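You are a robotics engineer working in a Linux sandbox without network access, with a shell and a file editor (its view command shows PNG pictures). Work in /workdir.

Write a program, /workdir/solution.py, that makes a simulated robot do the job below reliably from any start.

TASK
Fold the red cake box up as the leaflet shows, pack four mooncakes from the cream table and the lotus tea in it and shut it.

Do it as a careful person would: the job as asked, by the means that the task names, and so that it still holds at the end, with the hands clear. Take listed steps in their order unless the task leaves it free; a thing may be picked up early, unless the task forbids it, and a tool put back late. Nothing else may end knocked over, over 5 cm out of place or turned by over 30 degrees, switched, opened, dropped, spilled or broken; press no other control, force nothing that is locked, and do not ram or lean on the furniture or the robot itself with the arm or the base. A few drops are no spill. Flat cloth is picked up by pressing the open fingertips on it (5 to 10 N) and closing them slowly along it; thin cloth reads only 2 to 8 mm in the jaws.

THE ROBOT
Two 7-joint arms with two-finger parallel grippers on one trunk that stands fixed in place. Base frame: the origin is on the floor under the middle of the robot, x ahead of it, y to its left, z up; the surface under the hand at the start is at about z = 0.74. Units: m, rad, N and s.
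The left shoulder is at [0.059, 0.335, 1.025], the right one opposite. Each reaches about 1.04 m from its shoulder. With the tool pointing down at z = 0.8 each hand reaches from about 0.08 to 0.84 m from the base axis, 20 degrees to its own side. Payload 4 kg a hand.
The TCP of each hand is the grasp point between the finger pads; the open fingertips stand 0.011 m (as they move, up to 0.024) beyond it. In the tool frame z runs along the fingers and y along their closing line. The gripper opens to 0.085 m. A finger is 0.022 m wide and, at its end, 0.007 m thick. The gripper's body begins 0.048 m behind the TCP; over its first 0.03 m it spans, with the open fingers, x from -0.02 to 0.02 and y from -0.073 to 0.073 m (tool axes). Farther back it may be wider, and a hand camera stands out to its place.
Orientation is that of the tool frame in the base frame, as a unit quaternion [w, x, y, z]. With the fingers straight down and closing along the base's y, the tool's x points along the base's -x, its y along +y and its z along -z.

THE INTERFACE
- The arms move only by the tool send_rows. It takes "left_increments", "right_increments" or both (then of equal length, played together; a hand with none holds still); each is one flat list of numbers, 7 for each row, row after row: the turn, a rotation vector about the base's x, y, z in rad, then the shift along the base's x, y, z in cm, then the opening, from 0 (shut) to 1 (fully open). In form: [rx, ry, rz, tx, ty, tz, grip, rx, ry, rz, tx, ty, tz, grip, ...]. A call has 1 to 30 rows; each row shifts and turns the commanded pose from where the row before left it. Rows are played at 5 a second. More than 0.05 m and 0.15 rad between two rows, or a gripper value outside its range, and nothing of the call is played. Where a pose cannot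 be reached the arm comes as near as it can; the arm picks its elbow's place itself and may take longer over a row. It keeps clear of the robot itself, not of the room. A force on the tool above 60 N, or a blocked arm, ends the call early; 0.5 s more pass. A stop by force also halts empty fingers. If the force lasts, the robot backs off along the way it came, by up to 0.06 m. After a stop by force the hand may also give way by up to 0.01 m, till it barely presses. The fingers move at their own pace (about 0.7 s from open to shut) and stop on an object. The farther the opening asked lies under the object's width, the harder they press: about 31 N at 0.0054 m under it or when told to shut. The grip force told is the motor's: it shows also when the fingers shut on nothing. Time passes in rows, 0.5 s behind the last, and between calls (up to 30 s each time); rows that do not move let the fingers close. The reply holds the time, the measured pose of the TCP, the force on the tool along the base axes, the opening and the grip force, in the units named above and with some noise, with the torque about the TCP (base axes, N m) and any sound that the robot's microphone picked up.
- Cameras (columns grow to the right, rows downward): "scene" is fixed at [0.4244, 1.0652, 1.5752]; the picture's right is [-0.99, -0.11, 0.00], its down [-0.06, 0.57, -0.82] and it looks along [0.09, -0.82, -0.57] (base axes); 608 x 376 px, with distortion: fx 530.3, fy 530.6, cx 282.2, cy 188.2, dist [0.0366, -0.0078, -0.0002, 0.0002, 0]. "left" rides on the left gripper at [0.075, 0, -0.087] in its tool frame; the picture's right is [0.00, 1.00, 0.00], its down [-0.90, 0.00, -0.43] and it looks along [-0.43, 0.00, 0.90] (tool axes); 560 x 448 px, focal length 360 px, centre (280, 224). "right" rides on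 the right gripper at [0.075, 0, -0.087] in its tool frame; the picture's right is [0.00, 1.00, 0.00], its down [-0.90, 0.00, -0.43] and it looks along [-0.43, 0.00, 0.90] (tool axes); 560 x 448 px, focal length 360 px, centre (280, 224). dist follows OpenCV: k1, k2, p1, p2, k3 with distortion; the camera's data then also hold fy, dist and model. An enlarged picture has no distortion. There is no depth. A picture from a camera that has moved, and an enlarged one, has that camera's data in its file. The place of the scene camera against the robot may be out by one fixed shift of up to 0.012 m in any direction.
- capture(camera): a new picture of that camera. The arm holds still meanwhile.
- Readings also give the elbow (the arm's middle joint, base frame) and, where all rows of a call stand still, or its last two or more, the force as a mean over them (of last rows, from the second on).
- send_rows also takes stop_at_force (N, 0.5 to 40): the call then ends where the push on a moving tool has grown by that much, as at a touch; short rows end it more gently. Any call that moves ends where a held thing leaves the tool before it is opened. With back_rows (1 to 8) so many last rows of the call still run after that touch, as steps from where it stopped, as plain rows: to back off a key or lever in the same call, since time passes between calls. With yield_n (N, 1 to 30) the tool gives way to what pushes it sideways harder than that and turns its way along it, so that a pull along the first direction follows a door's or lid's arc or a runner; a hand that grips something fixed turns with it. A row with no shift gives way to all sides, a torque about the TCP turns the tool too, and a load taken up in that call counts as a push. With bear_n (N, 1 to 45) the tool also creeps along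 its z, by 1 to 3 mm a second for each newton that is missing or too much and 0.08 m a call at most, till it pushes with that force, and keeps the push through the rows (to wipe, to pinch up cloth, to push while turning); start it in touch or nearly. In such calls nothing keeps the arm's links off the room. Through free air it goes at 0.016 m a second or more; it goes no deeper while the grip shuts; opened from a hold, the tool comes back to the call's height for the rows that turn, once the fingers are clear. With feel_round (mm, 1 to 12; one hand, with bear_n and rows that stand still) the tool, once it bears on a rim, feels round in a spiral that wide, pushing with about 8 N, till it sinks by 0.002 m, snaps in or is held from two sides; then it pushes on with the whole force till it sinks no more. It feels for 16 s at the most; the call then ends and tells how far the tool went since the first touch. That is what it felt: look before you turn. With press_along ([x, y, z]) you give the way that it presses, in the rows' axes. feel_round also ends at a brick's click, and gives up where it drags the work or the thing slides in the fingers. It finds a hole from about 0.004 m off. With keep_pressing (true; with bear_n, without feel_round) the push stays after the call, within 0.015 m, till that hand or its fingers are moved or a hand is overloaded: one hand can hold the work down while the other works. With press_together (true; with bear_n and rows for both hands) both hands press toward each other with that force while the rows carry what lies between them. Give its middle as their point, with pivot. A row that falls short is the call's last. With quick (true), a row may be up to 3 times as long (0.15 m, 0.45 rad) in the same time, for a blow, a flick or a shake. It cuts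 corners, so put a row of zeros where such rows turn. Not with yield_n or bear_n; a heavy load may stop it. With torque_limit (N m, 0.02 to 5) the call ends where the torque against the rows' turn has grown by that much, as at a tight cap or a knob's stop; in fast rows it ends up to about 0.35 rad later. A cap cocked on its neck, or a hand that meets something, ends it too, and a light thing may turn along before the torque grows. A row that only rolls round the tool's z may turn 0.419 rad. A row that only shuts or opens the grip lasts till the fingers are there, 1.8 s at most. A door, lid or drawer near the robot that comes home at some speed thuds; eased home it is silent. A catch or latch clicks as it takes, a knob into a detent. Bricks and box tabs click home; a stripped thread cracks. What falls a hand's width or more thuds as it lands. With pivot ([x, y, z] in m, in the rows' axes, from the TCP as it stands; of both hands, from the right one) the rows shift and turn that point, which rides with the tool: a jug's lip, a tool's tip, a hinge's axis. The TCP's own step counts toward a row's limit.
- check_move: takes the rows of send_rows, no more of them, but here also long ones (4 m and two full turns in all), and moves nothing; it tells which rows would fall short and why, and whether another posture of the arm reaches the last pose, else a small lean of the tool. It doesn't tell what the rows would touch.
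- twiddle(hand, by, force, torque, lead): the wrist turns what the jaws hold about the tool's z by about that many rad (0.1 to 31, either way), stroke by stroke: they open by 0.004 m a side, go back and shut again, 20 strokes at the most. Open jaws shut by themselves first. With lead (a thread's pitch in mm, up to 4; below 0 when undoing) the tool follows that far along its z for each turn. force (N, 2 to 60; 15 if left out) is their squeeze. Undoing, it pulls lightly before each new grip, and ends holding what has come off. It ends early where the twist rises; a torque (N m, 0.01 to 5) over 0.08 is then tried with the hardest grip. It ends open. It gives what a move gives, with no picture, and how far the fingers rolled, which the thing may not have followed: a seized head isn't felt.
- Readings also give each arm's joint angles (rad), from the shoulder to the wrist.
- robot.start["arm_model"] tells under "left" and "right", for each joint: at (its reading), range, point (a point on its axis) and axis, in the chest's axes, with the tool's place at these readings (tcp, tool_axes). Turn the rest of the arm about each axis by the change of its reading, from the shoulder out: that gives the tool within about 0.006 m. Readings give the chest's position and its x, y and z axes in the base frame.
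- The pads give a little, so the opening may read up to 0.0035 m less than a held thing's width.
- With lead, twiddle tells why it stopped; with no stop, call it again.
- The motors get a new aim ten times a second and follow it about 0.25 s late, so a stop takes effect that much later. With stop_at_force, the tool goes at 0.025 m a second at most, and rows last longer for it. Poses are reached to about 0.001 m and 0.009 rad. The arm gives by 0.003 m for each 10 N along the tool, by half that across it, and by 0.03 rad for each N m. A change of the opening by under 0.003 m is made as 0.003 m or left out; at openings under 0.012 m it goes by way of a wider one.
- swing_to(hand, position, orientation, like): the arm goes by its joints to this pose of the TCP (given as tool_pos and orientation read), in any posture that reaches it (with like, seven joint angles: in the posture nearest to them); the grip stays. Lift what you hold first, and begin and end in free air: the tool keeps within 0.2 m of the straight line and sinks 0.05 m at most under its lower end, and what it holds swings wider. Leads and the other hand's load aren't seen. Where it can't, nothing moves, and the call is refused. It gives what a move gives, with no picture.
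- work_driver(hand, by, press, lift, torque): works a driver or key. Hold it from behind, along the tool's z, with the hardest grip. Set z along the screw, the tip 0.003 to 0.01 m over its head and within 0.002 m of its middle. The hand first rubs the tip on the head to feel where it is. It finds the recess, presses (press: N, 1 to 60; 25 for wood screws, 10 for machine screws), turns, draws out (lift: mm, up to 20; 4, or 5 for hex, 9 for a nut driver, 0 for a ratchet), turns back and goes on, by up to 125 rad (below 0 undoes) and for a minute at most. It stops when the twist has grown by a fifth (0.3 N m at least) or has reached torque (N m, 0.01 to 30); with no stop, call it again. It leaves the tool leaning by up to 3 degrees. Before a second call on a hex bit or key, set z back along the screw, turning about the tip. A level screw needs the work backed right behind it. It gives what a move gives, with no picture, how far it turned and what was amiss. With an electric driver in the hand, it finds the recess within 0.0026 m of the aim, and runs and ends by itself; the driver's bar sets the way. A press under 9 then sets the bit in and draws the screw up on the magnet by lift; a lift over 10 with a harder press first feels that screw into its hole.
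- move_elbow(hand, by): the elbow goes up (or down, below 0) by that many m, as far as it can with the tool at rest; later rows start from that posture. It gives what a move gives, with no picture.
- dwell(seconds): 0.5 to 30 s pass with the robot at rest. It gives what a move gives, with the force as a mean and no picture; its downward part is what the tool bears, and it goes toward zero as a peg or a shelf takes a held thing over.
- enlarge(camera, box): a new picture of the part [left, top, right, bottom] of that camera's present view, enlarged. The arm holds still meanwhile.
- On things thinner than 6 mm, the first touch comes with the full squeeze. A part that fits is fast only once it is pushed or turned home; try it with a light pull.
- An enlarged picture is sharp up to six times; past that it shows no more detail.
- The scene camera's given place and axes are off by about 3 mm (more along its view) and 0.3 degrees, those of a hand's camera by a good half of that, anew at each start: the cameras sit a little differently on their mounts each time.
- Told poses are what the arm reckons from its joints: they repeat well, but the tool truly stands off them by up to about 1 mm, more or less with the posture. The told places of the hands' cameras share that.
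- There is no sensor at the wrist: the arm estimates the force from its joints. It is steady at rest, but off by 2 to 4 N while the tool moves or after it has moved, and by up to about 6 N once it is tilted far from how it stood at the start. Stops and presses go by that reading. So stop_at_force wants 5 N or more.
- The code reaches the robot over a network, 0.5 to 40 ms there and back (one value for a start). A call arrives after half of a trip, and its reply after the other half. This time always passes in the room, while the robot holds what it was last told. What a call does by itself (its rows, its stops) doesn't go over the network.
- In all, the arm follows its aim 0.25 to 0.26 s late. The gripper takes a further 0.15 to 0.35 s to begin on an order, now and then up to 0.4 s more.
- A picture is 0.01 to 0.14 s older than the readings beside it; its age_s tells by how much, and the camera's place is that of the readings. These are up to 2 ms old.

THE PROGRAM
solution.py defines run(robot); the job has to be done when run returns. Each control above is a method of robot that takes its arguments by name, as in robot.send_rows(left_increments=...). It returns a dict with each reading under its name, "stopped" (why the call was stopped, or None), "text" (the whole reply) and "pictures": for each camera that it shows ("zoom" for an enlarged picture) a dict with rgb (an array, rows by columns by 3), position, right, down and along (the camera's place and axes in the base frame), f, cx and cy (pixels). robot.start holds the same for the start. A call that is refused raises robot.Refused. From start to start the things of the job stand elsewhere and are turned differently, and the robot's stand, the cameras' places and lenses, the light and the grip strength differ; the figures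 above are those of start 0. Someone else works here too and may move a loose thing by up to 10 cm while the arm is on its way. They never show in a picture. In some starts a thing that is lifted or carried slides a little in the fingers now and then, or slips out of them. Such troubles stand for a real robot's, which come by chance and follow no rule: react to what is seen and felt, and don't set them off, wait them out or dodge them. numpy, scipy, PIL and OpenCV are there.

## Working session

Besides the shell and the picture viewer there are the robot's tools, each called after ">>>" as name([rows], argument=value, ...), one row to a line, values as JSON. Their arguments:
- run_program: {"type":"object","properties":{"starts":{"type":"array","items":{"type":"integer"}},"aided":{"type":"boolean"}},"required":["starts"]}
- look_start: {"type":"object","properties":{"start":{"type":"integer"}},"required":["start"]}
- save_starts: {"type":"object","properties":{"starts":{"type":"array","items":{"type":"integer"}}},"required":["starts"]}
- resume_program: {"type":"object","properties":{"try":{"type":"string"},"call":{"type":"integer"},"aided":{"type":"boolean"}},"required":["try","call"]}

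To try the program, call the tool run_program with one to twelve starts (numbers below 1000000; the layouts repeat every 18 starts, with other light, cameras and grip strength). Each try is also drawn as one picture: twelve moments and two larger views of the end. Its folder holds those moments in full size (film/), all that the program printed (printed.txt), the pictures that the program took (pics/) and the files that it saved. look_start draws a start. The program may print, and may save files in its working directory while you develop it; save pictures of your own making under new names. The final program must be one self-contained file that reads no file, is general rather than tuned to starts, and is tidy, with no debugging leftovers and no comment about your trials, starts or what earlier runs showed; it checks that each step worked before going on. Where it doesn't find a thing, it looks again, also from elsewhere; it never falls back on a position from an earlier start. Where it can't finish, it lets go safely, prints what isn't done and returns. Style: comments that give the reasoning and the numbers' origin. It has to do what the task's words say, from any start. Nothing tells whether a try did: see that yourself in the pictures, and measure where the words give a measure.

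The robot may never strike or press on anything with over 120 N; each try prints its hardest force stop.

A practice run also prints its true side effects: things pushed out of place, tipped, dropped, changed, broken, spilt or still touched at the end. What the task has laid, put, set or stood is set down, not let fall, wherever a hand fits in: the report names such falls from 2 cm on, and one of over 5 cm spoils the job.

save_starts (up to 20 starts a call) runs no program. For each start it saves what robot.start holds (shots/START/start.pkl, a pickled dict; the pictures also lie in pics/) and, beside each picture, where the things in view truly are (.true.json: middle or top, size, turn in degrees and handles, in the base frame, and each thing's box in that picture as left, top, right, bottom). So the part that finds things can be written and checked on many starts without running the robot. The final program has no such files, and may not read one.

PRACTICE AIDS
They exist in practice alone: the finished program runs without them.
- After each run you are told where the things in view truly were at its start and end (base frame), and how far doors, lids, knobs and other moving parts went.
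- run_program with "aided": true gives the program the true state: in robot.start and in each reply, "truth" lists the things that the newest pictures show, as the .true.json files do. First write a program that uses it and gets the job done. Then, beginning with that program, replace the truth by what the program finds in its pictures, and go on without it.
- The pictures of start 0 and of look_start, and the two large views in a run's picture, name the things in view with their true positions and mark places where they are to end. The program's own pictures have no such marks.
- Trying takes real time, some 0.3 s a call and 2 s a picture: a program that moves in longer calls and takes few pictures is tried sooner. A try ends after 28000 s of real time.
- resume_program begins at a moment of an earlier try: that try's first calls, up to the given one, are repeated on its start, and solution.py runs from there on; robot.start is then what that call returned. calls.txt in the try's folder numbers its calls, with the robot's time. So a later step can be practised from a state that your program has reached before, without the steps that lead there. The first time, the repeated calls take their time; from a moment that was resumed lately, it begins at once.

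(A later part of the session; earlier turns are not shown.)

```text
truly, at the start (base frame, m): red cake box middle [0.522, 0.049, 0.741], turned -177.0 degrees; mooncake middle [0.542, -0.404, 0.753], turned 138.0 degrees; red cake box inside top [0.522, 0.047, 0.743], turned -177.0 degrees; mooncake middle [0.399, 0.297, 0.753], turned -57.0 degrees; mooncake middle [0.724, -0.328, 0.753], turned -159.0 degrees; mooncake middle [0.555, 0.291, 0.753], turned -59.0 degrees; lotus tea middle [0.767, -0.446, 0.754], turned -152.0 degrees; red cake box front wall middle [0.516, 0.159, 0.741], turned to -0.0 degrees (shut 90.0, open 0.0); red cake box wall top middle [0.515, 0.187, 0.741], turned to -0.0 degrees (shut 90.0, open 0.0); red cake box inner wall middle [0.514, 0.213, 0.741], turned to -0.0 degrees (shut 90.0, open 0.0); red cake box left front ear middle [0.647, 0.168, 0.741], turned to -0.0 degrees (shut 90.0, open 0.0); red cake box left side middle [0.653, 0.055, 0.741], turned to 0.0 degrees (shut 90.0, open 0.0); red cake box right front ear middle [0.386, 0.154, 0.741], turned to -0.0 degrees (shut 90.0, open 0.0); red cake box right side middle [0.392, 0.042, 0.741], turned to 0.0 degrees (shut 90.0, open 0.0); red cake box back wall middle [0.528, -0.062, 0.741], turned to -0.0 degrees (shut 90.0, open 0.0); red cake box left back ear middle [0.658, -0.055, 0.741], turned to 0.0 degrees (shut 90.0, open 0.0)
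truly, at the end (base frame, m): red cake box wall top middle [0.503, 0.13, 0.79], turned to 81.1 degrees (shut 90.0, open 0.0); red cake box lid middle [0.505, 0.041, 0.787], turned to 92.9 degrees (shut 90.0, open 0.0); red cake box inner wall middle [0.503, 0.126, 0.767], turned to 97.9 degrees (shut 90.0, open 0.0); red cake box front wall middle [0.503, 0.134, 0.766], turned to 89.5 degrees (shut 90.0, open 0.0); red cake box right lid wing middle [0.403, 0.041, 0.768], turned to 90.4 degrees (shut 90.0, open 0.0); red cake box left side middle [0.611, 0.049, 0.766], turned to 89.4 degrees (shut 90.0, open 0.0); red cake box right side middle [0.398, 0.044, 0.766], turned to 89.4 degrees (shut 90.0, open 0.0); red cake box back wall middle [0.507, -0.04, 0.766], turned to 88.9 degrees (shut 90.0, open 0.0); box leaflet middle [0.891, -0.138, 0.873], turned -86.0 degrees
truly, parts that move: red cake box front wall turns from 90 (shut) to 0 (open) degrees: -0 at the start, -0 to 94.3 on the way, 89.5 at the end; red cake box wall top turns from 90 (shut) to 0 (open) degrees: -0 at the start, -0 to 81.3 on the way, 81.1 at the end; red cake box inner wall turns from 90 (shut) to 0 (open) degrees: -0 at the start, -0 to 109.7 on the way, 97.9 at the end; red cake box left front ear turns from 90 (shut) to 0 (open) degrees: -0 at the start, -20.9 to 149.8 on the way, 89.6 at the end; red cake box left side turns from 90 (shut) to 0 (open) degrees: 0 at the start, 0 to 143.7 on the way, 89.4 at the end; red cake box right front ear turns from 90 (shut) to 0 (open) degrees: -0 at the start, -18.3 to 149.9 on the way, 89.6 at the end; red cake box right side turns from 90 (shut) to 0 (open) degrees: 0 at the start, 0 to 142.7 on the way, 89.4 at the end; red cake box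 back wall turns from 90 (shut) to 0 (open) degrees: -0 at the start, -0.9 to 90.6 on the way, 88.9 at the end
DONE

start 12: the program ran to its end; ended at 639 s after 375 calls; force stops 5, the hardest at 72 N; side effects: none; picture: runs/070_start12/film.png
truly, at the start (base frame, m): red cake box middle [0.616, 0.074, 0.741], turned -169.0 degrees; mooncake middle [0.595, -0.334, 0.753], turned -174.0 degrees; red cake box inside top [0.616, 0.073, 0.743], turned -169.0 degrees; mooncake middle [0.479, 0.355, 0.753], turned -94.0 degrees; mooncake middle [0.483, -0.37, 0.753], turned -13.0 degrees; mooncake middle [0.397, 0.365, 0.753], turned -112.0 degrees; lotus tea middle [0.682, -0.356, 0.754], turned 97.0 degrees; red cake box right front ear middle [0.467, 0.161, 0.741], turned to -0.0 degrees (shut 90.0, open 0.0); red cake box inner wall middle [0.585, 0.237, 0.741], turned to -0.0 degrees (shut 90.0, open 0.0); red cake box wall top middle [0.59, 0.21, 0.741], turned to -0.0 degrees (shut 90.0, open 0.0); red cake box front wall middle [0.595, 0.183, 0.741], turned to -0.0 degrees (shut 90.0, open 0.0); red cake box right side middle [0.488, 0.05, 0.741], turned to 0.0 degrees (shut 90.0, open 0.0); red cake box right lid wing middle [0.538, -0.163, 0.741], turned to 0.0 degrees (shut 90.0, open 0.0); red cake box left front ear middle [0.723, 0.209, 0.741], turned to -0.0 degrees (shut 90.0, open 0.0); red cake box right back ear middle [0.508, -0.058, 0.741], turned to 0.0 degrees (shut 90.0, open 0.0); red cake box lid middle [0.656, -0.138, 0.741], turned to 0.0 degrees (shut 90.0, open 0.0)
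truly, at the end (base frame, m): red cake box middle [0.517, 0.06, 0.741], turned -180.0 degrees; red cake box lid flap middle [0.516, 0.133, 0.808], turned to 88.4 degrees (shut 90.0, open 0.0); red cake box wall top middle [0.516, 0.143, 0.789], turned to 94.5 degrees (shut 90.0, open 0.0); red cake box lid middle [0.517, 0.049, 0.808], turned to 80.5 degrees (shut 90.0, open 0.0); red cake box front wall middle [0.516, 0.146, 0.766], turned to 89.4 degrees (shut 90.0, open 0.0); red cake box inner wall middle [0.516, 0.139, 0.765], turned to 84.6 degrees (shut 90.0, open 0.0); red cake box left lid wing middle [0.618, 0.057, 0.791], turned to 92.7 degrees (shut 90.0, open 0.0); red cake box right lid wing middle [0.415, 0.056, 0.791], turned to 90.1 degrees (shut 90.0, open 0.0); red cake box left side middle [0.623, 0.06, 0.766], turned to 89.7 degrees (shut 90.0, open 0.0); red cake box right side middle [0.41, 0.059, 0.766], turned to 89.7 degrees (shut 90.0, open 0.0); red cake box back wall middle [0.517, -0.029, 0.766], turned to 86.1 degrees (shut 90.0, open 0.0)
truly, parts that move: red cake box right front ear turns from 90 (shut) to 0 (open) degrees: -0 at the start, -16.7 to 152.2 on the way, 89.6 at the end; red cake box inner wall turns from 90 (shut) to 0 (open) degrees: -0 at the start, -0 to 109.7 on the way, 84.6 at the end; red cake box wall top turns from 90 (shut) to 0 (open) degrees: -0 at the start, -0.2 to 94.5 on the way, 94.5 at the end; red cake box front wall turns from 90 (shut) to 0 (open) degrees: -0 at the start, -0 to 97.1 on the way, 89.4 at the end; red cake box right side turns from 90 (shut) to 0 (open) degrees: 0 at the start, 0 to 142.1 on the way, 89.7 at the end; red cake box right lid wing turns from 90 (shut) to 0 (open)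 degrees: 0 at the start, 0 to 158.2 on the way, 90.1 at the end; red cake box left front ear turns from 90 (shut) to 0 (open) degrees: -0 at the start, -19.7 to 152.5 on the way, 89.6 at the end; red cake box right back ear turns from 90 (shut) to 0 (open) degrees: 0 at the start, -16.7 to 156.7 on the way, 89.3 at the end
GIVE UP shutting the lid does not stay shut

start 14: the program ran to its end; ended at 697 s after 404 calls; force stops 0; side effects: none; picture: runs/070_start14/film.png
truly, at the start (base frame, m): red cake box middle [0.541, 0.159, 0.741], turned 167.0 degrees; mooncake middle [0.698, -0.118, 0.753], turned 32.0 degrees; red cake box inside top [0.541, 0.157, 0.743], turned 167.0 degrees; mooncake middle [0.577, 0.444, 0.753], turned -72.0 degrees; mooncake middle [0.597, -0.328, 0.753], turned 79.0 degrees; mooncake middle [0.454, 0.453, 0.753], turned -128.0 degrees; lotus tea middle [0.813, -0.245, 0.754], turned 85.0 degrees; red cake box lid flap middle [0.472, -0.151, 0.741], turned to 0.0 degrees (shut 90.0, open 0.0); red cake box lid middle [0.494, -0.052, 0.741], turned to 0.0 degrees (shut 90.0, open 0.0); red cake box left lid wing middle [0.611, -0.081, 0.741], turned to 0.0 degrees (shut 90.0, open 0.0); red cake box right lid wing middle [0.375, -0.029, 0.741], turned to 0.0 degrees (shut 90.0, open 0.0); red cake box inner wall middle [0.577, 0.32, 0.741], turned to -0.0 degrees (shut 90.0, open 0.0); red cake box back wall middle [0.517, 0.051, 0.741], turned to -0.0 degrees (shut 90.0, open 0.0); red cake box wall top middle [0.571, 0.294, 0.741], turned to -0.0 degrees (shut 90.0, open 0.0); red cake box left back ear middle [0.644, 0.023, 0.741], turned to 0.0 degrees (shut 90.0, open 0.0); red cake box front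 wall middle [0.565, 0.267, 0.741], turned to -0.0 degrees (shut 90.0, open 0.0)
truly, at the end (base frame, m): red cake box middle [0.512, 0.07, 0.741], turned -179.0 degrees; red cake box inside top [0.512, 0.068, 0.743], turned -179.0 degrees; red cake box wall top middle [0.511, 0.153, 0.79], turned to 81.2 degrees (shut 90.0, open 0.0); red cake box lid middle [0.512, 0.064, 0.788], turned to 92.1 degrees (shut 90.0, open 0.0); red cake box inner wall middle [0.511, 0.15, 0.767], turned to 97.9 degrees (shut 90.0, open 0.0); red cake box front wall middle [0.511, 0.157, 0.766], turned to 89.5 degrees (shut 90.0, open 0.0); red cake box lid flap middle [0.511, 0.146, 0.766], turned to 88.1 degrees (shut 90.0, open 0.0); red cake box right lid wing middle [0.411, 0.066, 0.769], turned to 91.6 degrees (shut 90.0, open 0.0); red cake box left side middle [0.618, 0.071, 0.766], turned to 91.6 degrees (shut 90.0, open 0.0); red cake box right side middle [0.405, 0.069, 0.766], turned to 89.3 degrees (shut 90.0, open 0.0); red cake box back wall middle [0.513, -0.017, 0.766], turned to 89.3 degrees (shut 90.0, open 0.0); box leaflet middle [0.874, 0.136, 0.873], turned -98.0 degrees
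truly, parts that move: red cake box lid flap turns from 90 (shut) to 0 (open) degrees: 0 at the start, 0 to 116.4 on the way, 88.1 at the end; red cake box lid turns from 90 (shut) to 0 (open) degrees: 0 at the start, -5.7 to 92.1 on the way, 92.1 at the end; red cake box left lid wing turns from 90 (shut) to 0 (open) degrees: 0 at the start, 0 to 160.4 on the way, 93.8 at the end; red cake box right lid wing turns from 90 (shut) to 0 (open) degrees: 0 at the start, 0 to 159.7 on the way, 91.6 at the end; red cake box inner wall turns from 90 (shut) to 0 (open) degrees: -0 at the start, -0.2 to 120.5 on the way, 97.9 at the end; red cake box back wall turns from 90 (shut) to 0 (open) degrees: -0 at the start, -0.7 to 90.6 on the way, 89.3 at the end; red cake box wall top turns from 90 (shut) to 0 (open) degrees: -0 at the start, -0.2 to 81.3 on the way, 81.2 at the end; red cake box left back ear turns from 90 (shut) to 0 (open) degrees: 0 at the start, -20 to 158.6 on the way, 91.3 at the end
DONE

start 15: the program ran to its end; ended at 407 s after 215 calls; force stops 0; side effects: none; picture: runs/070_start15/film.png
truly, at the start (base frame, m): red cake box middle [0.485, 0.026, 0.741], turned 167.0 degrees; mooncake middle [0.574, -0.369, 0.753], turned -9.0 degrees; red cake box inside top [0.484, 0.024, 0.743], turned 167.0 degrees; mooncake middle [0.485, 0.33, 0.753], turned -94.0 degrees; mooncake middle [0.62, 0.336, 0.753], turned -96.0 degrees; mooncake middle [0.406, -0.37, 0.753], turned -49.0 degrees; lotus tea middle [0.694, -0.192, 0.754], turned 121.0 degrees; red cake box right front ear middle [0.383, 0.165, 0.741], turned to -0.0 degrees (shut 90.0, open 0.0); red cake box front wall middle [0.51, 0.133, 0.741], turned to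 -0.0 degrees (shut 90.0, open 0.0); red cake box wall top middle [0.516, 0.16, 0.741], turned to -0.0 degrees (shut 90.0, open 0.0); red cake box inner wall middle [0.522, 0.186, 0.741], turned to -0.0 degrees (shut 90.0, open 0.0); red cake box lid flap middle [0.412, -0.283, 0.741], turned to 0.0 degrees (shut 90.0, open 0.0); red cake box left lid wing middle [0.552, -0.216, 0.741], turned to 0.0 degrees (shut 90.0, open 0.0); red cake box lid middle [0.435, -0.185, 0.741], turned to 0.0 degrees (shut 90.0, open 0.0); red cake box right side middle [0.357, 0.055, 0.741], turned to 0.0 degrees (shut 90.0, open 0.0); red cake box back wall middle [0.459, -0.082, 0.741], turned to -0.0 degrees (shut 90.0, open 0.0)
truly, at the end (base frame, m): red cake box middle [0.512, 0.063, 0.742], turned -179.0 degrees; mooncake middle [0.574, -0.369, 0.753], turned -9.0 degrees; red cake box inside top [0.512, 0.062, 0.743], turned -179.0 degrees; mooncake middle [0.485, 0.33, 0.753], turned -94.0 degrees; mooncake middle [0.62, 0.336, 0.753], turned -96.0 degrees; mooncake middle [0.406, -0.37, 0.753], turned -49.0 degrees; lotus tea middle [0.701, -0.19, 0.754], turned 127.0 degrees; red cake box wall top middle [0.511, 0.147, 0.79], turned to 82.5 degrees (shut 90.0, open 0.0); red cake box inner wall middle [0.511, 0.143, 0.767], turned to 96.5 degrees (shut 90.0, open 0.0); red cake box front wall middle [0.51, 0.15, 0.766], turned to 89.4 degrees (shut 90.0, open 0.0); red cake box right lid wing middle [0.415, -0.158, 0.76], turned to 94.0 degrees (shut 90.0, open 0.0); red cake box lid middle [0.515, -0.153, 0.741], turned to 0.0 degrees (shut 90.0, open 0.0); red cake box lid flap middle [0.517, -0.254, 0.742], turned to 0.1 degrees (shut 90.0, open 0.0); red cake box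 right side middle [0.405, 0.062, 0.766], turned to 88.9 degrees (shut 90.0, open 0.0); red cake box left side middle [0.619, 0.065, 0.766], turned to 88.9 degrees (shut 90.0, open 0.0); red cake box left lid wing middle [0.636, -0.154, 0.742], turned to 0.1 degrees (shut 90.0, open 0.0)
truly, parts that move: red cake box right front ear turns from 90 (shut) to 0 (open) degrees: -0 at the start, -18.5 to 153.7 on the way, 89.6 at the end; red cake box front wall turns from 90 (shut) to 0 (open) degrees: -0 at the start, -0 to 93.8 on the way, 89.4 at the end; red cake box wall top turns from 90 (shut) to 0 (open) degrees: -0 at the start, -0.3 to 82.6 on the way, 82.5 at the end; red cake box inner wall turns from 90 (shut) to 0 (open) degrees: -0 at the start, -0.3 to 117.9 on the way, 96.5 at the end; red cake box lid flap turns from 90 (shut) to 0 (open) degrees: 0 at the start, 0 to 0.1 on the way, 0.1 at the end; red cake box left lid wing turns from 90 (shut) to 0 (open) degrees: 0 at the start, 0 to 0.1 on the way, 0.1 at the end; red cake box lid turns from 90 (shut) to 0 (open) degrees: 0 at the start, 0 to 0 on the way, 0 at the end; red cake box right side turns from 90 (shut) to 0 (open) degrees: 0 at the start, 0 to 142.8 on the way, 88.9 at the end
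GIVE UP wings and flap the far wing does not stay up

start 16: the program ran to its end; ended at 825 s after 471 calls; force stops 0; side effects: none; picture: runs/070_start16/film.png
truly, at the start (base frame, m): red cake box middle [0.526, -0.033, 0.741], turned -177.0 degrees; mooncake middle [0.736, -0.302, 0.753], turned 91.0 degrees; red cake box inside top [0.526, -0.035, 0.743], turned -177.0 degrees; mooncake middle [0.427, 0.283, 0.753], turned -94.0 degrees; mooncake middle [0.724, -0.419, 0.753], turned -121.0 degrees; mooncake middle [0.552, 0.256, 0.753], turned -42.0 degrees; lotus tea middle [0.808, -0.228, 0.754], turned -167.0 degrees; red cake box inner wall middle [0.518, 0.131, 0.741], turned to -0.0 degrees (shut 90.0, open 0.0); red cake box wall top middle [0.519, 0.105, 0.741], turned to -0.0 degrees (shut 90.0, open 0.0); red cake box front wall middle [0.52, 0.077, 0.741], turned to -0.0 degrees (shut 90.0, open 0.0); red cake box lid flap middle [0.542, -0.35, 0.741], turned to 0.0 degrees (shut 90.0, open 0.0); red cake box lid middle [0.537, -0.249, 0.741], turned to 0.0 degrees (shut 90.0, open 0.0); red cake box left front ear middle [0.651, 0.085, 0.741], turned to -0.0 degrees (shut 90.0, open 0.0); red cake box left lid wing middle [0.657, -0.247, 0.741], turned to 0.0 degrees (shut 90.0, open 0.0); red cake box right lid wing middle [0.416, -0.259, 0.741], turned to 0.0 degrees (shut 90.0, open 0.0); red cake box back wall middle [0.531, -0.144, 0.741], turned to -0.0 degrees (shut 90.0, open 0.0)
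truly, at the end (base frame, m): red cake box middle [0.559, 0.014, 0.741], turned -180.0 degrees; mooncake middle [0.505, -0.016, 0.756], turned -114.0 degrees; red cake box inside top [0.559, 0.012, 0.743], turned -180.0 degrees; mooncake middle [0.564, 0.006, 0.756], turned 88.0 degrees; mooncake middle [0.507, 0.048, 0.756], turned 59.0 degrees; mooncake middle [0.615, 0.05, 0.756], turned 5.0 degrees; lotus tea middle [0.62, -0.02, 0.757], turned 180.0 degrees; red cake box lid flap middle [0.559, -0.062, 0.955], turned to -23.6 degrees (shut 90.0, open 0.0); red cake box lid middle [0.559, -0.081, 0.857], turned to 55.5 degrees (shut 90.0, open 0.0); red cake box wall top middle [0.559, 0.098, 0.79], turned to 83.5 degrees (shut 90.0, open 0.0); red cake box left lid wing middle [0.661, -0.062, 0.855], turned to 90.8 degrees (shut 90.0, open 0.0); red cake box right lid wing middle [0.457, -0.063, 0.855], turned to 89.7 degrees (shut 90.0, open 0.0); red cake box inner wall middle [0.559, 0.094, 0.767], turned to 95.6 degrees (shut 90.0, open 0.0); red cake box front wall middle [0.559, 0.101, 0.766], turned to 89.4 degrees (shut 90.0, open 0.0); red cake box left side middle [0.666, 0.014, 0.766], turned to 89.3 degrees (shut 90.0, open 0.0); red cake box right side middle [0.452, 0.014, 0.766], turned to 89.3 degrees (shut 90.0, open 0.0)
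truly, parts that move: red cake box inner wall turns from 90 (shut) to 0 (open) degrees: -0 at the start, -0.2 to 109.6 on the way, 95.6 at the end; red cake box wall top turns from 90 (shut) to 0 (open) degrees: -0 at the start, -0.3 to 97.6 on the way, 83.5 at the end; red cake box front wall turns from 90 (shut) to 0 (open) degrees: -0 at the start, -0 to 92.9 on the way, 89.4 at the end; red cake box lid flap turns from 90 (shut) to 0 (open) degrees: 0 at the start, -44 to 118.6 on the way, -23.6 at the end; red cake box lid turns from 90 (shut) to 0 (open) degrees: 0 at the start, -17.5 to 92.9 on the way, 55.5 at the end; red cake box left front ear turns from 90 (shut) to 0 (open) degrees: -0 at the start, -21.3 to 152 on the way, 89.6 at the end; red cake box left lid wing turns from 90 (shut) to 0 (open) degrees: 0 at the start, 0 to 157.7 on the way, 90.8 at the end; red cake box right lid wing turns from 90 (shut) to 0 (open) degrees: 0 at the start, 0 to 159.5 on the way, 89.7 at the end
GIVE UP shutting the lid does not stay shut

start 17: the program ran to its end; ended at 652 s after 360 calls; force stops 0; side effects: none; picture: runs/070_start17/film.png
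truly, at the start (base frame, m): red cake box middle [0.56, 0.101, 0.741], turned 178.0 degrees; mooncake middle [0.732, 0.393, 0.753], turned -93.0 degrees; red cake box inside top [0.56, 0.099, 0.743], turned 178.0 degrees; mooncake middle [0.628, -0.399, 0.753], turned -175.0 degrees; mooncake middle [0.783, -0.306, 0.753], turned 62.0 degrees; mooncake middle [0.44, 0.322, 0.753], turned -67.0 degrees; lotus tea middle [0.77, -0.187, 0.754], turned 34.0 degrees; red cake box front wall middle [0.564, 0.212, 0.741], turned to -0.0 degrees (shut 90.0, open 0.0); red cake box right front ear middle [0.434, 0.218, 0.741], turned to -0.0 degrees (shut 90.0, open 0.0); red cake box wall top middle [0.565, 0.239, 0.741], turned to -0.0 degrees (shut 90.0, open 0.0); red cake box inner wall middle [0.566, 0.266, 0.741], turned to -0.0 degrees (shut 90.0, open 0.0); red cake box lid flap middle [0.55, -0.216, 0.741], turned to 0.0 degrees (shut 90.0, open 0.0); red cake box right side middle [0.43, 0.105, 0.741], turned to 0.0 degrees (shut 90.0, open 0.0); red cake box lid middle [0.554, -0.115, 0.741], turned to 0.0 degrees (shut 90.0, open 0.0); red cake box right lid wing middle [0.433, -0.114, 0.741], turned to 0.0 degrees (shut 90.0, open 0.0); red cake box left front ear middle [0.695, 0.209, 0.741], turned to -0.0 degrees (shut 90.0, open 0.0)
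truly, at the end (base frame, m): red cake box wall top middle [0.551, 0.131, 0.79], turned to 81.3 degrees (shut 90.0, open 0.0); red cake box lid middle [0.55, 0.042, 0.788], turned to 91.9 degrees (shut 90.0, open 0.0); red cake box front wall middle [0.551, 0.134, 0.766], turned to 89.5 degrees (shut 90.0, open 0.0); red cake box left lid wing middle [0.651, 0.043, 0.769], turned to 93.9 degrees (shut 90.0, open 0.0); red cake box right lid wing middle [0.448, 0.046, 0.769], turned to 89.9 degrees (shut 90.0, open 0.0); red cake box left side middle [0.657, 0.046, 0.766], turned to 89.3 degrees (shut 90.0, open 0.0); red cake box right side middle [0.443, 0.049, 0.766], turned to 89.3 degrees (shut 90.0, open 0.0); red cake box back wall middle [0.549, -0.04, 0.766], turned to 89.3 degrees (shut 90.0, open 0.0)
truly, parts that move: red cake box front wall turns from 90 (shut) to 0 (open) degrees: -0 at the start, -0 to 94.6 on the way, 89.5 at the end; red cake box right front ear turns from 90 (shut) to 0 (open) degrees: -0 at the start, -15.8 to 159.5 on the way, 89.6 at the end; red cake box wall top turns from 90 (shut) to 0 (open) degrees: -0 at the start, -0 to 81.5 on the way, 81.3 at the end; red cake box inner wall turns from 90 (shut) to 0 (open) degrees: -0 at the start, -0.6 to 118.6 on the way, 97.7 at the end; red cake box lid flap turns from 90 (shut) to 0 (open) degrees: 0 at the start, 0 to 118.4 on the way, 88.2 at the end; red cake box right side turns from 90 (shut) to 0 (open) degrees: 0 at the start, 0 to 141.8 on the way, 89.3 at the end; red cake box lid turns from 90 (shut) to 0 (open) degrees: 0 at the start, -16.9 to 91.9 on the way, 91.9 at the end; red cake box right lid wing turns from 90 (shut) to 0 (open) degrees: 0 at the start, 0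 to 160.5 on the way, 89.9 at the end
DONE
```

```bash
cd /workdir; echo "## 10"; sed -n '/^== back/,$p' runs/070_start10/log.txt | cut -c1-175 | head -40; echo "## 15"; sed -n '/^== bears/,$p' runs/070_start15/log.txt | cut -c1-175 | tail -22; grep -l FLIPPED runs/070*/log.txt
```

```text
## 10
== back #282 t=557 real 1390
   item 120 cake [  72.2 -533.9] -7 (52, 52, 27) 0.93 yaw -188 pitch 0 err[2.5 0.3]
   item 35 cake [  71.5 -532.9] 18 (52, 52, 27) 1.09 yaw -188 pitch 0 err[1.9 1.2]
   !! #290 t=568.1 ['stopped in row 7 (right hand): the held thing left the tool; the commanded pose is now the measured one']
   grip 45.8 45.6 0.0
   grip 44.8 44.8 1.1
   grip 43.8 44.4 1.2
Trouble in fetch: the jaws missed the cake
look #297 t=576 p38 [560.3 130.1   2. ] err[-2.7 -2.9  1. ] (wt 82) (iw 97) bw=38/? (ns 89) (nw 89)
   items c[-129.  262.]err[-271.   70.] t[ 278. -376.]err[ 2.4 -0.8] -2 c[ 103. -420.]err[ 1.3 -1.1] c[139. 183.]err[-0.4  0.8]
   !! #298 t=578.6 ['heard: thud']
   item 120 cake [ 103.2 -418.4] 22 (52, 52, 27) 0.94 yaw -177 pitch 0 err[1.1 0.5]
   item 35 cake [ 103.3 -418. ] 29 (52, 52, 27) 1.07 yaw -177 pitch 0 err[1.2 0.9]
   grip 45.8 46.7 3.8
  carried #307 r [-58.3 -29.3  74.6] F[ 1.5  0.2 -2.4] g46.7/3
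  down    #308 r [-58.4 -29.   13.5] F[-0.3  0.1 -2.8] g46.7/3
look #312 t=598 p42 [561.1 132.1   1.8] err[-1.9 -0.9  0.8] (wt 82) (iw 97) bw=38/? (ns 89) (nw 89)
   items c[-131.  259.]err[-271.   70.] t[ 279. -377.]err[ 2.4 -0.8] -2 c[-60. -31.]err[1.1 0.2] c[137. 182.]err[-0.2  1.1] c[  65. -373.]err[-2.1 -8.9]
   item 120 cake [  72.4 -361.6] -10 (52, 27, 52) 0.59 yaw -172 pitch 0 err[4.5 2.8]
   item 210 cake [  72.5 -361.7] -8 (52, 27, 52) 0.61 yaw -171 pitch 0 err[4.6 2.8]
   item 210 cake [  72.6 -361.4] 171 (52, 27, 52) 0.62 yaw -171 pitch 0 err[4.7 3.1]
   item 210 cake [  70.9 -361.7] 175 (52, 27, 52) 0.61 yaw -171 pitch 0 err[3.  2.7]
Trouble in fetch: the cake is not where it was seen
   off [('right', array([-1. ,  2.3,  1.2]))]
look #334 t=617 p52 [561.3 132.1   1.6] err[-1.7 -0.9  0.6] (wt 82) (iw 97) bw=38/? (ns 89) (nw 89)
   items c[-132.  259.]err[-271.   70.] t[ 280. -376.]err[ 2.4 -0.8] -2 c[-61. -31.]err[0.6 0.5] c[137. 182.]err[-0.2  1.2] c[  65. -373.]err[-3.1 -9. ]
   item 120 cake [  72.8 -361.7] -10 (52, 27, 52) 0.59 yaw -172 pitch 0 err[4.1 2.5]
   item 210 cake [  72.4 -361.4] 171 (52, 27, 52) 0.63 yaw -171 pitch 0 err[3.7 2.9]
   item 210 cake [  71.2 -361.4] 172 (52, 27, 52) 0.62 yaw -171 pitch 0 err[2.5 2.8]
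   item 210 cake [  72.1 -361.4] 173 (52, 27, 52) 0.63 yaw -171 pitch 0 err[3.4 2.8]
Trouble in fetch: the cake is not where it was seen
look #355 t=636 p62 [561.6 132.1   1.6] err[-1.4 -0.9  0.6] (wt 82) (iw 97) bw=38/? (ns 89) (nw 89)
   items c[-133.  259.]err[-271.   70.] t[ 280. -376.]err[ 2.4 -0.8] -2 c[-60. -30.]err[0.9 1.4] c[136. 183.]err[-0.4  1.3] c[  65. -373.]err[-3.  -9.3]
   item 120 cake [  72.  -361.3] -12 (52, 27, 52) 0.59 yaw -172 pitch 0 err[3.6 2.9]
   item 210 cake [  73.1 -361.7] 173 (52, 27, 52) 0.62 yaw -171 pitch 0 err[4.7 2.5]
   item 210 cake [  72.7 -361.3] 173 (52, 27, 52) 0.62 yaw -171 pitch 0 err[4.3 2.9]
   item 210 cake [  71.6 -361.6] 173 (52, 27, 52) 0.61 yaw -171 pitch 0 err[3.1 2.6]
   item 60 cake [  73.1 -360.7] -1 (52, 27, 52) 0.57 yaw -171 pitch 0 err[4.6 3.6]
   grip 45.8 46.4 0.0
   grip 44.8 45.2 0.0
## 15
   off [('right', array([ 2.4, -1.4,  0.8]))]
   bite [26.2  0. ] [39.6 -0.5] [16.8  8.9] [  29.7 -225.1    6.7] [-1.4 -1.3 33.7]
  first   #160 r [-139.  -242.5   17.1] F[ 1.3 -1.5  1.5] g0.0/31
   bite [26.2  0. ] [39.4 -0.4] [16.4  5. ] [  29.3 -225.1    6.8] [ 1.3 -2.2 33.2]
   over 160 aim 164 is 162.4 [-26.2   9.9] [-1.4 -1.1  5.4] [511.7  66.1   0.4]
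look #171 t=333 p22 [508.4  66.6   0.9] err[ 0.4 -1.4 -0.1] (wt 83) (iw 96) nw=94/94
   !! #178 t=345.3 ["stopped in row 1 (right hand): the force on the tool changed by as much as was asked; the commanded pose now lies on the row's line, as far along as the t
Trouble in fold_panel: stopped in row 1 (right hand): the force on the tool changed by as much as was asked; the commanded pose now lies on the row's line, as far along as the
look #182 t=352 p24 [508.7  65.6   0.9] err[-0.3 -1.4 -0.1] (wt 83) (iw 96) fw=-5/?
   !! #189 t=363.9 ["stopped in row 1 (right hand): the force on the tool changed by as much as was asked; the commanded pose now lies on the row's line, as far along as the t
Trouble in fold_panel: stopped in row 1 (right hand): the force on the tool changed by as much as was asked; the commanded pose now lies on the row's line, as far along as the
look #193 t=371 p26 [509.9  64.3   0.9] err[-0.1 -1.7 -0.1] (wt 82) (iw 96) fw=-6/?
   !! #199 t=382.5 ["stopped in row 1 (right hand): the force on the tool changed by as much as was asked; the commanded pose now lies on the row's line, as far along as the t
Trouble in fold_panel: stopped in row 1 (right hand): the force on the tool changed by as much as was asked; the commanded pose now lies on the row's line, as far along as the
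look #203 t=389 p28 [510.4  63.3   0.9] err[-0.6 -1.7 -0.1] (wt 82) (iw 96) fw=-5/?
   !! #209 t=399.9 ["stopped in row 1 (right hand): the force on the tool changed by as much as was asked; the commanded pose now lies on the row's line, as far along as the t
Trouble in fold_panel: stopped in row 1 (right hand): the force on the tool changed by as much as was asked; the commanded pose now lies on the row's line, as far along as the
look #213 t=406 p30 [511.4  62.1   0.9] err[-0.6 -0.9 -0.1] (wt 82) (iw 96) fw=-4/?
GIVE UP wings and flap the far wing does not stay up
          #213 l [ -1.4  96.1 293.9] F[ 1.3 -0.8 -1.2] g0.0/30 r [  -2.3 -254.3  294.3] F[ 0.2 -1.1  1.1] g0.0/30
   peek #214 [0.6 0.9] (0, 0) fw=89 wt=82 iw=96 l=0 f=0 fs=89 fw=0 ns=89 nw=94
left elbow [ 201.8  213.2 1403. ] q [  41.   25.   34.   75.  -14.   84. -100.] right elbow [ 205. -124. 1362.] q [ 57.  36.  75.  77. -34.  92. -76.]
```

```bash
cd /workdir; ls; ls runs 2>/dev/null | tail -5; wc -l src/*; cat tools/log.sh; cat dev/hook.py dev/full.py
```

```text
dev
pics
runs
shots
solution.py
src
start0
tools
view
070_start17
070_start2
070_start3
070_start5
070_start6
   69 src/10_base.py
   66 src/20_card.py
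  253 src/30_sight.py
  219 src/40_arms.py
  230 src/50_job.py
  384 src/60_fold.py
  196 src/70_pack.py
  140 src/80_shut.py
 1557 total
#!/bin/bash
# usage: log.sh [width] [grep -v pattern] [grep pattern]   (all starts of the newest try)
n=$(ls /workdir/runs | tail -1 | cut -d_ -f1); date +%T
for d in /workdir/runs/${n}_*; do echo "#### $(basename $d)"; grep -Ev "${2:-zzzz}" $d/log.txt | grep -E "${3:-.}" | cut -c1-${1:-170}; tail -3 $d/printed.txt 2>/dev/null | cut -c1-250; done
import builtins, time
_log=open('log.txt','w'); _jl=open('joints.txt','w')
def print(*a): builtins.print(*a,file=_log,flush=True)
np.set_printoptions(precision=1,suppress=True,linewidth=200)
class Proxy:
    def __init__(s,robot,n=0): s._r=robot; s.n=n; s.T={}; s.start=robot.start; s.Refused=robot.Refused; s.pics=0; s.clock=0; s.things=[]; s.tclock=-1
    def __getattr__(s,name):
        f=getattr(s._r,name)
        def g(**k):
            r=f(**k); s.n+=1; s.clock=r.get('clock',s.clock)
            if name=='capture':
                s.pics+=1; builtins.print(repr((s.pics,k['camera'],[t for t in r.get('truth',[]) if t['name'] in('mooncake','lotus tea','red cake box')])),file=open('truth.txt','a'))
                for t in r.get('truth',[]):
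                    if t['name'].startswith('red cake box'): s.T[t['name'].replace('red cake box ','').replace('left','far').replace('right','near').replace('lid wing','wing').replace('lid flap','flap')]=t
                new=[t for t in r.get('truth',[]) if t['name'] in('mooncake','lotus tea')]
                s.things=new+[t for t in s.things if s.clock-s.tclock<1 and all(np.linalg.norm(np.subtract(t['centre'],u['centre']))>.01 for u in new)]; s.tclock=s.clock
            if 'left_joint angles' in r: builtins.print(s.n,name[:4],*[np.round(np.degrees(r[h+'_joint angles'])).astype(int) for h in HANDS],file=_jl,flush=True)
            x=[l for l in r['text'].split('\n') if l.strip() and not l.startswith(('left_','right_','chest','clock')) and 'joints allow' not in l and 'stops so far' not in l]
            if name!='capture' and (x or r['stopped']): print('   !! #%d t=%.1f'%(s.n,s.clock),str(x or r['stopped'])[:230])
            return r
        return g
def short(n): return ''.join(w[0] for w in n.split())
def report(job,names=(),tag='look'):
    R=job.robot; b=R.T.get('red cake box'); s='%s #%d t=%.0f p%d %s'%(tag,R.n,R.clock,R.pics,job.arms.frame.place)
    if b: s+=' err%s'%(job.arms.frame.place-vec(b['centre'][0]*1000,b['centre'][1]*1000,wrap(b['yaw']-180)))
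    for n in PANELS:
        t=R.T.get(n,{}).get('now')
        if n in names: s+=' %s=%.0f/%s'%(short(n),job.angles[n],'%.0f'%t if t is not None else '?')
        elif t is not None and abs(t-job.angles[n])>4: s+=' (%s %.0f)'%(short(n),t)
    print(s)
    if b: builtins.print(repr(dict(n=R.n,pics=R.pics,place=job.arms.frame.place.tolist(),angles=dict(job.angles),box=[b['centre'],b['yaw']],true={n:t.get('now') for n,t in R.T.items()},names=list(names),white={h:np.array(job.white[h]).tolist() for h in HANDS})),file=open('looks.txt','a'))
_look=Job.look
def look(job,unknown,*a,**k):
    job.robot.T={}; r=_look(job,unknown,*a,**k); report(job,unknown); return r
Job.look=look
def say(job,t='',hs=HANDS):
    a=job.arms
    print('  %-7s #%d'%(t,job.robot.n),*['%s %s F%s g%.1f/%.0f'%(h[0],a.tip(h),a.force(h),a.gap(h),a.squeeze(h)) for h in ([hs] if isinstance(hs,str) else hs)])
def peek(job,t=''):
    R=job.robot; R.T={}
    for c in PEEK: R.capture(camera=c)
    b=R.T.get('red cake box'); print('   peek #%d'%R.n,b and job.arms.frame.from_base(np.array(b['centre'])*1000)[:2],b and (round(wrap(b['yaw']-180-job.arms.frame.heading)),b['tilt']),*['%s=%.0f'%(short(n),R.T[n]['now']) for n in PANELS if 'now' in R.T.get(n,{})])
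PEEK=['scene']
def dump(job,name):
    st=dict(n=job.robot.n,place=job.arms.frame.place.tolist(),aim={h:job.arms.aim[h].tolist() for h in HANDS},white={h:np.array(job.white[h]).tolist() for h in HANDS},angles={k:float(v) for k,v in job.angles.items()},edge=float(job.edge),cam=job.camera_error.tolist(),items=[(i.kind,i.at.tolist(),float(i.heading),i.size,float(i.match),bool(i.whole)) for i in job.items])
    builtins.print(name,repr(st),file=open('states.txt','a')); print('== %s #%d t=%.0f real %.0f'%(name,job.robot.n,job.robot.clock,time.time()-T0))
def restore(robot,st):
    job=Job(Proxy(robot,st['n'])); job.arms.frame=Frame(*st['place']); job.arms.aim={h:np.array(v) for h,v in st['aim'].items()}
    job.white={h:np.array(v) for h,v in st['white'].items()}; job.angles=st['angles']; job.edge=st['edge']; job.camera_error=np.array(st.get('cam',np.zeros((2,2)))); job.patience=15
    job.items=[Item(k,np.array(a),h,s,m,True) for k,a,h,s,m,*_ in st['items']]; return job
T0=time.time()
def terr(job,item):
    T=[t for t in job.robot.things if (t['name']=='mooncake')==(item.kind=='cake')]
    if not T: return ''
    t=min(T,key=lambda t:np.linalg.norm(np.array(t['centre'][:2])*1000-item.at))
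    return 'err%s'%(item.at-np.array(t['centre'][:2])*1000)+(' %.0f'%((item.heading-t['yaw']+90)%180-90) if item.kind=='tea' else '')+(' tilt%d'%t['tilt'] if t['tilt'] else '')
def el(job):
    s=job.arms.state; print(*['%s elbow %s q %s'%(h,np.array(s[h+'_elbow'])*1000,np.round(np.array(s[h+'_joint angles'])*57.3)) for h in HANDS])
NAMES='laid sides ears front bears flaps back packed shut'.split()
def run(robot):
    job=restore(robot,STATE) if STATE else Job(Proxy(robot))
    first=NAMES.index(FROM)+1 if STATE else 0
    for name,(what,step) in list(zip(NAMES,STEPS))[first:]:
        try: step(job); dump(job,name)
        except Trouble as e:
            print('GIVE UP',what,e); builtins.print('GIVE UP',what,e); say(job); peek(job); el(job); break
        if name==STOP: break
    else: builtins.print('DONE')
    job.attempt(Job.stand_back)
```

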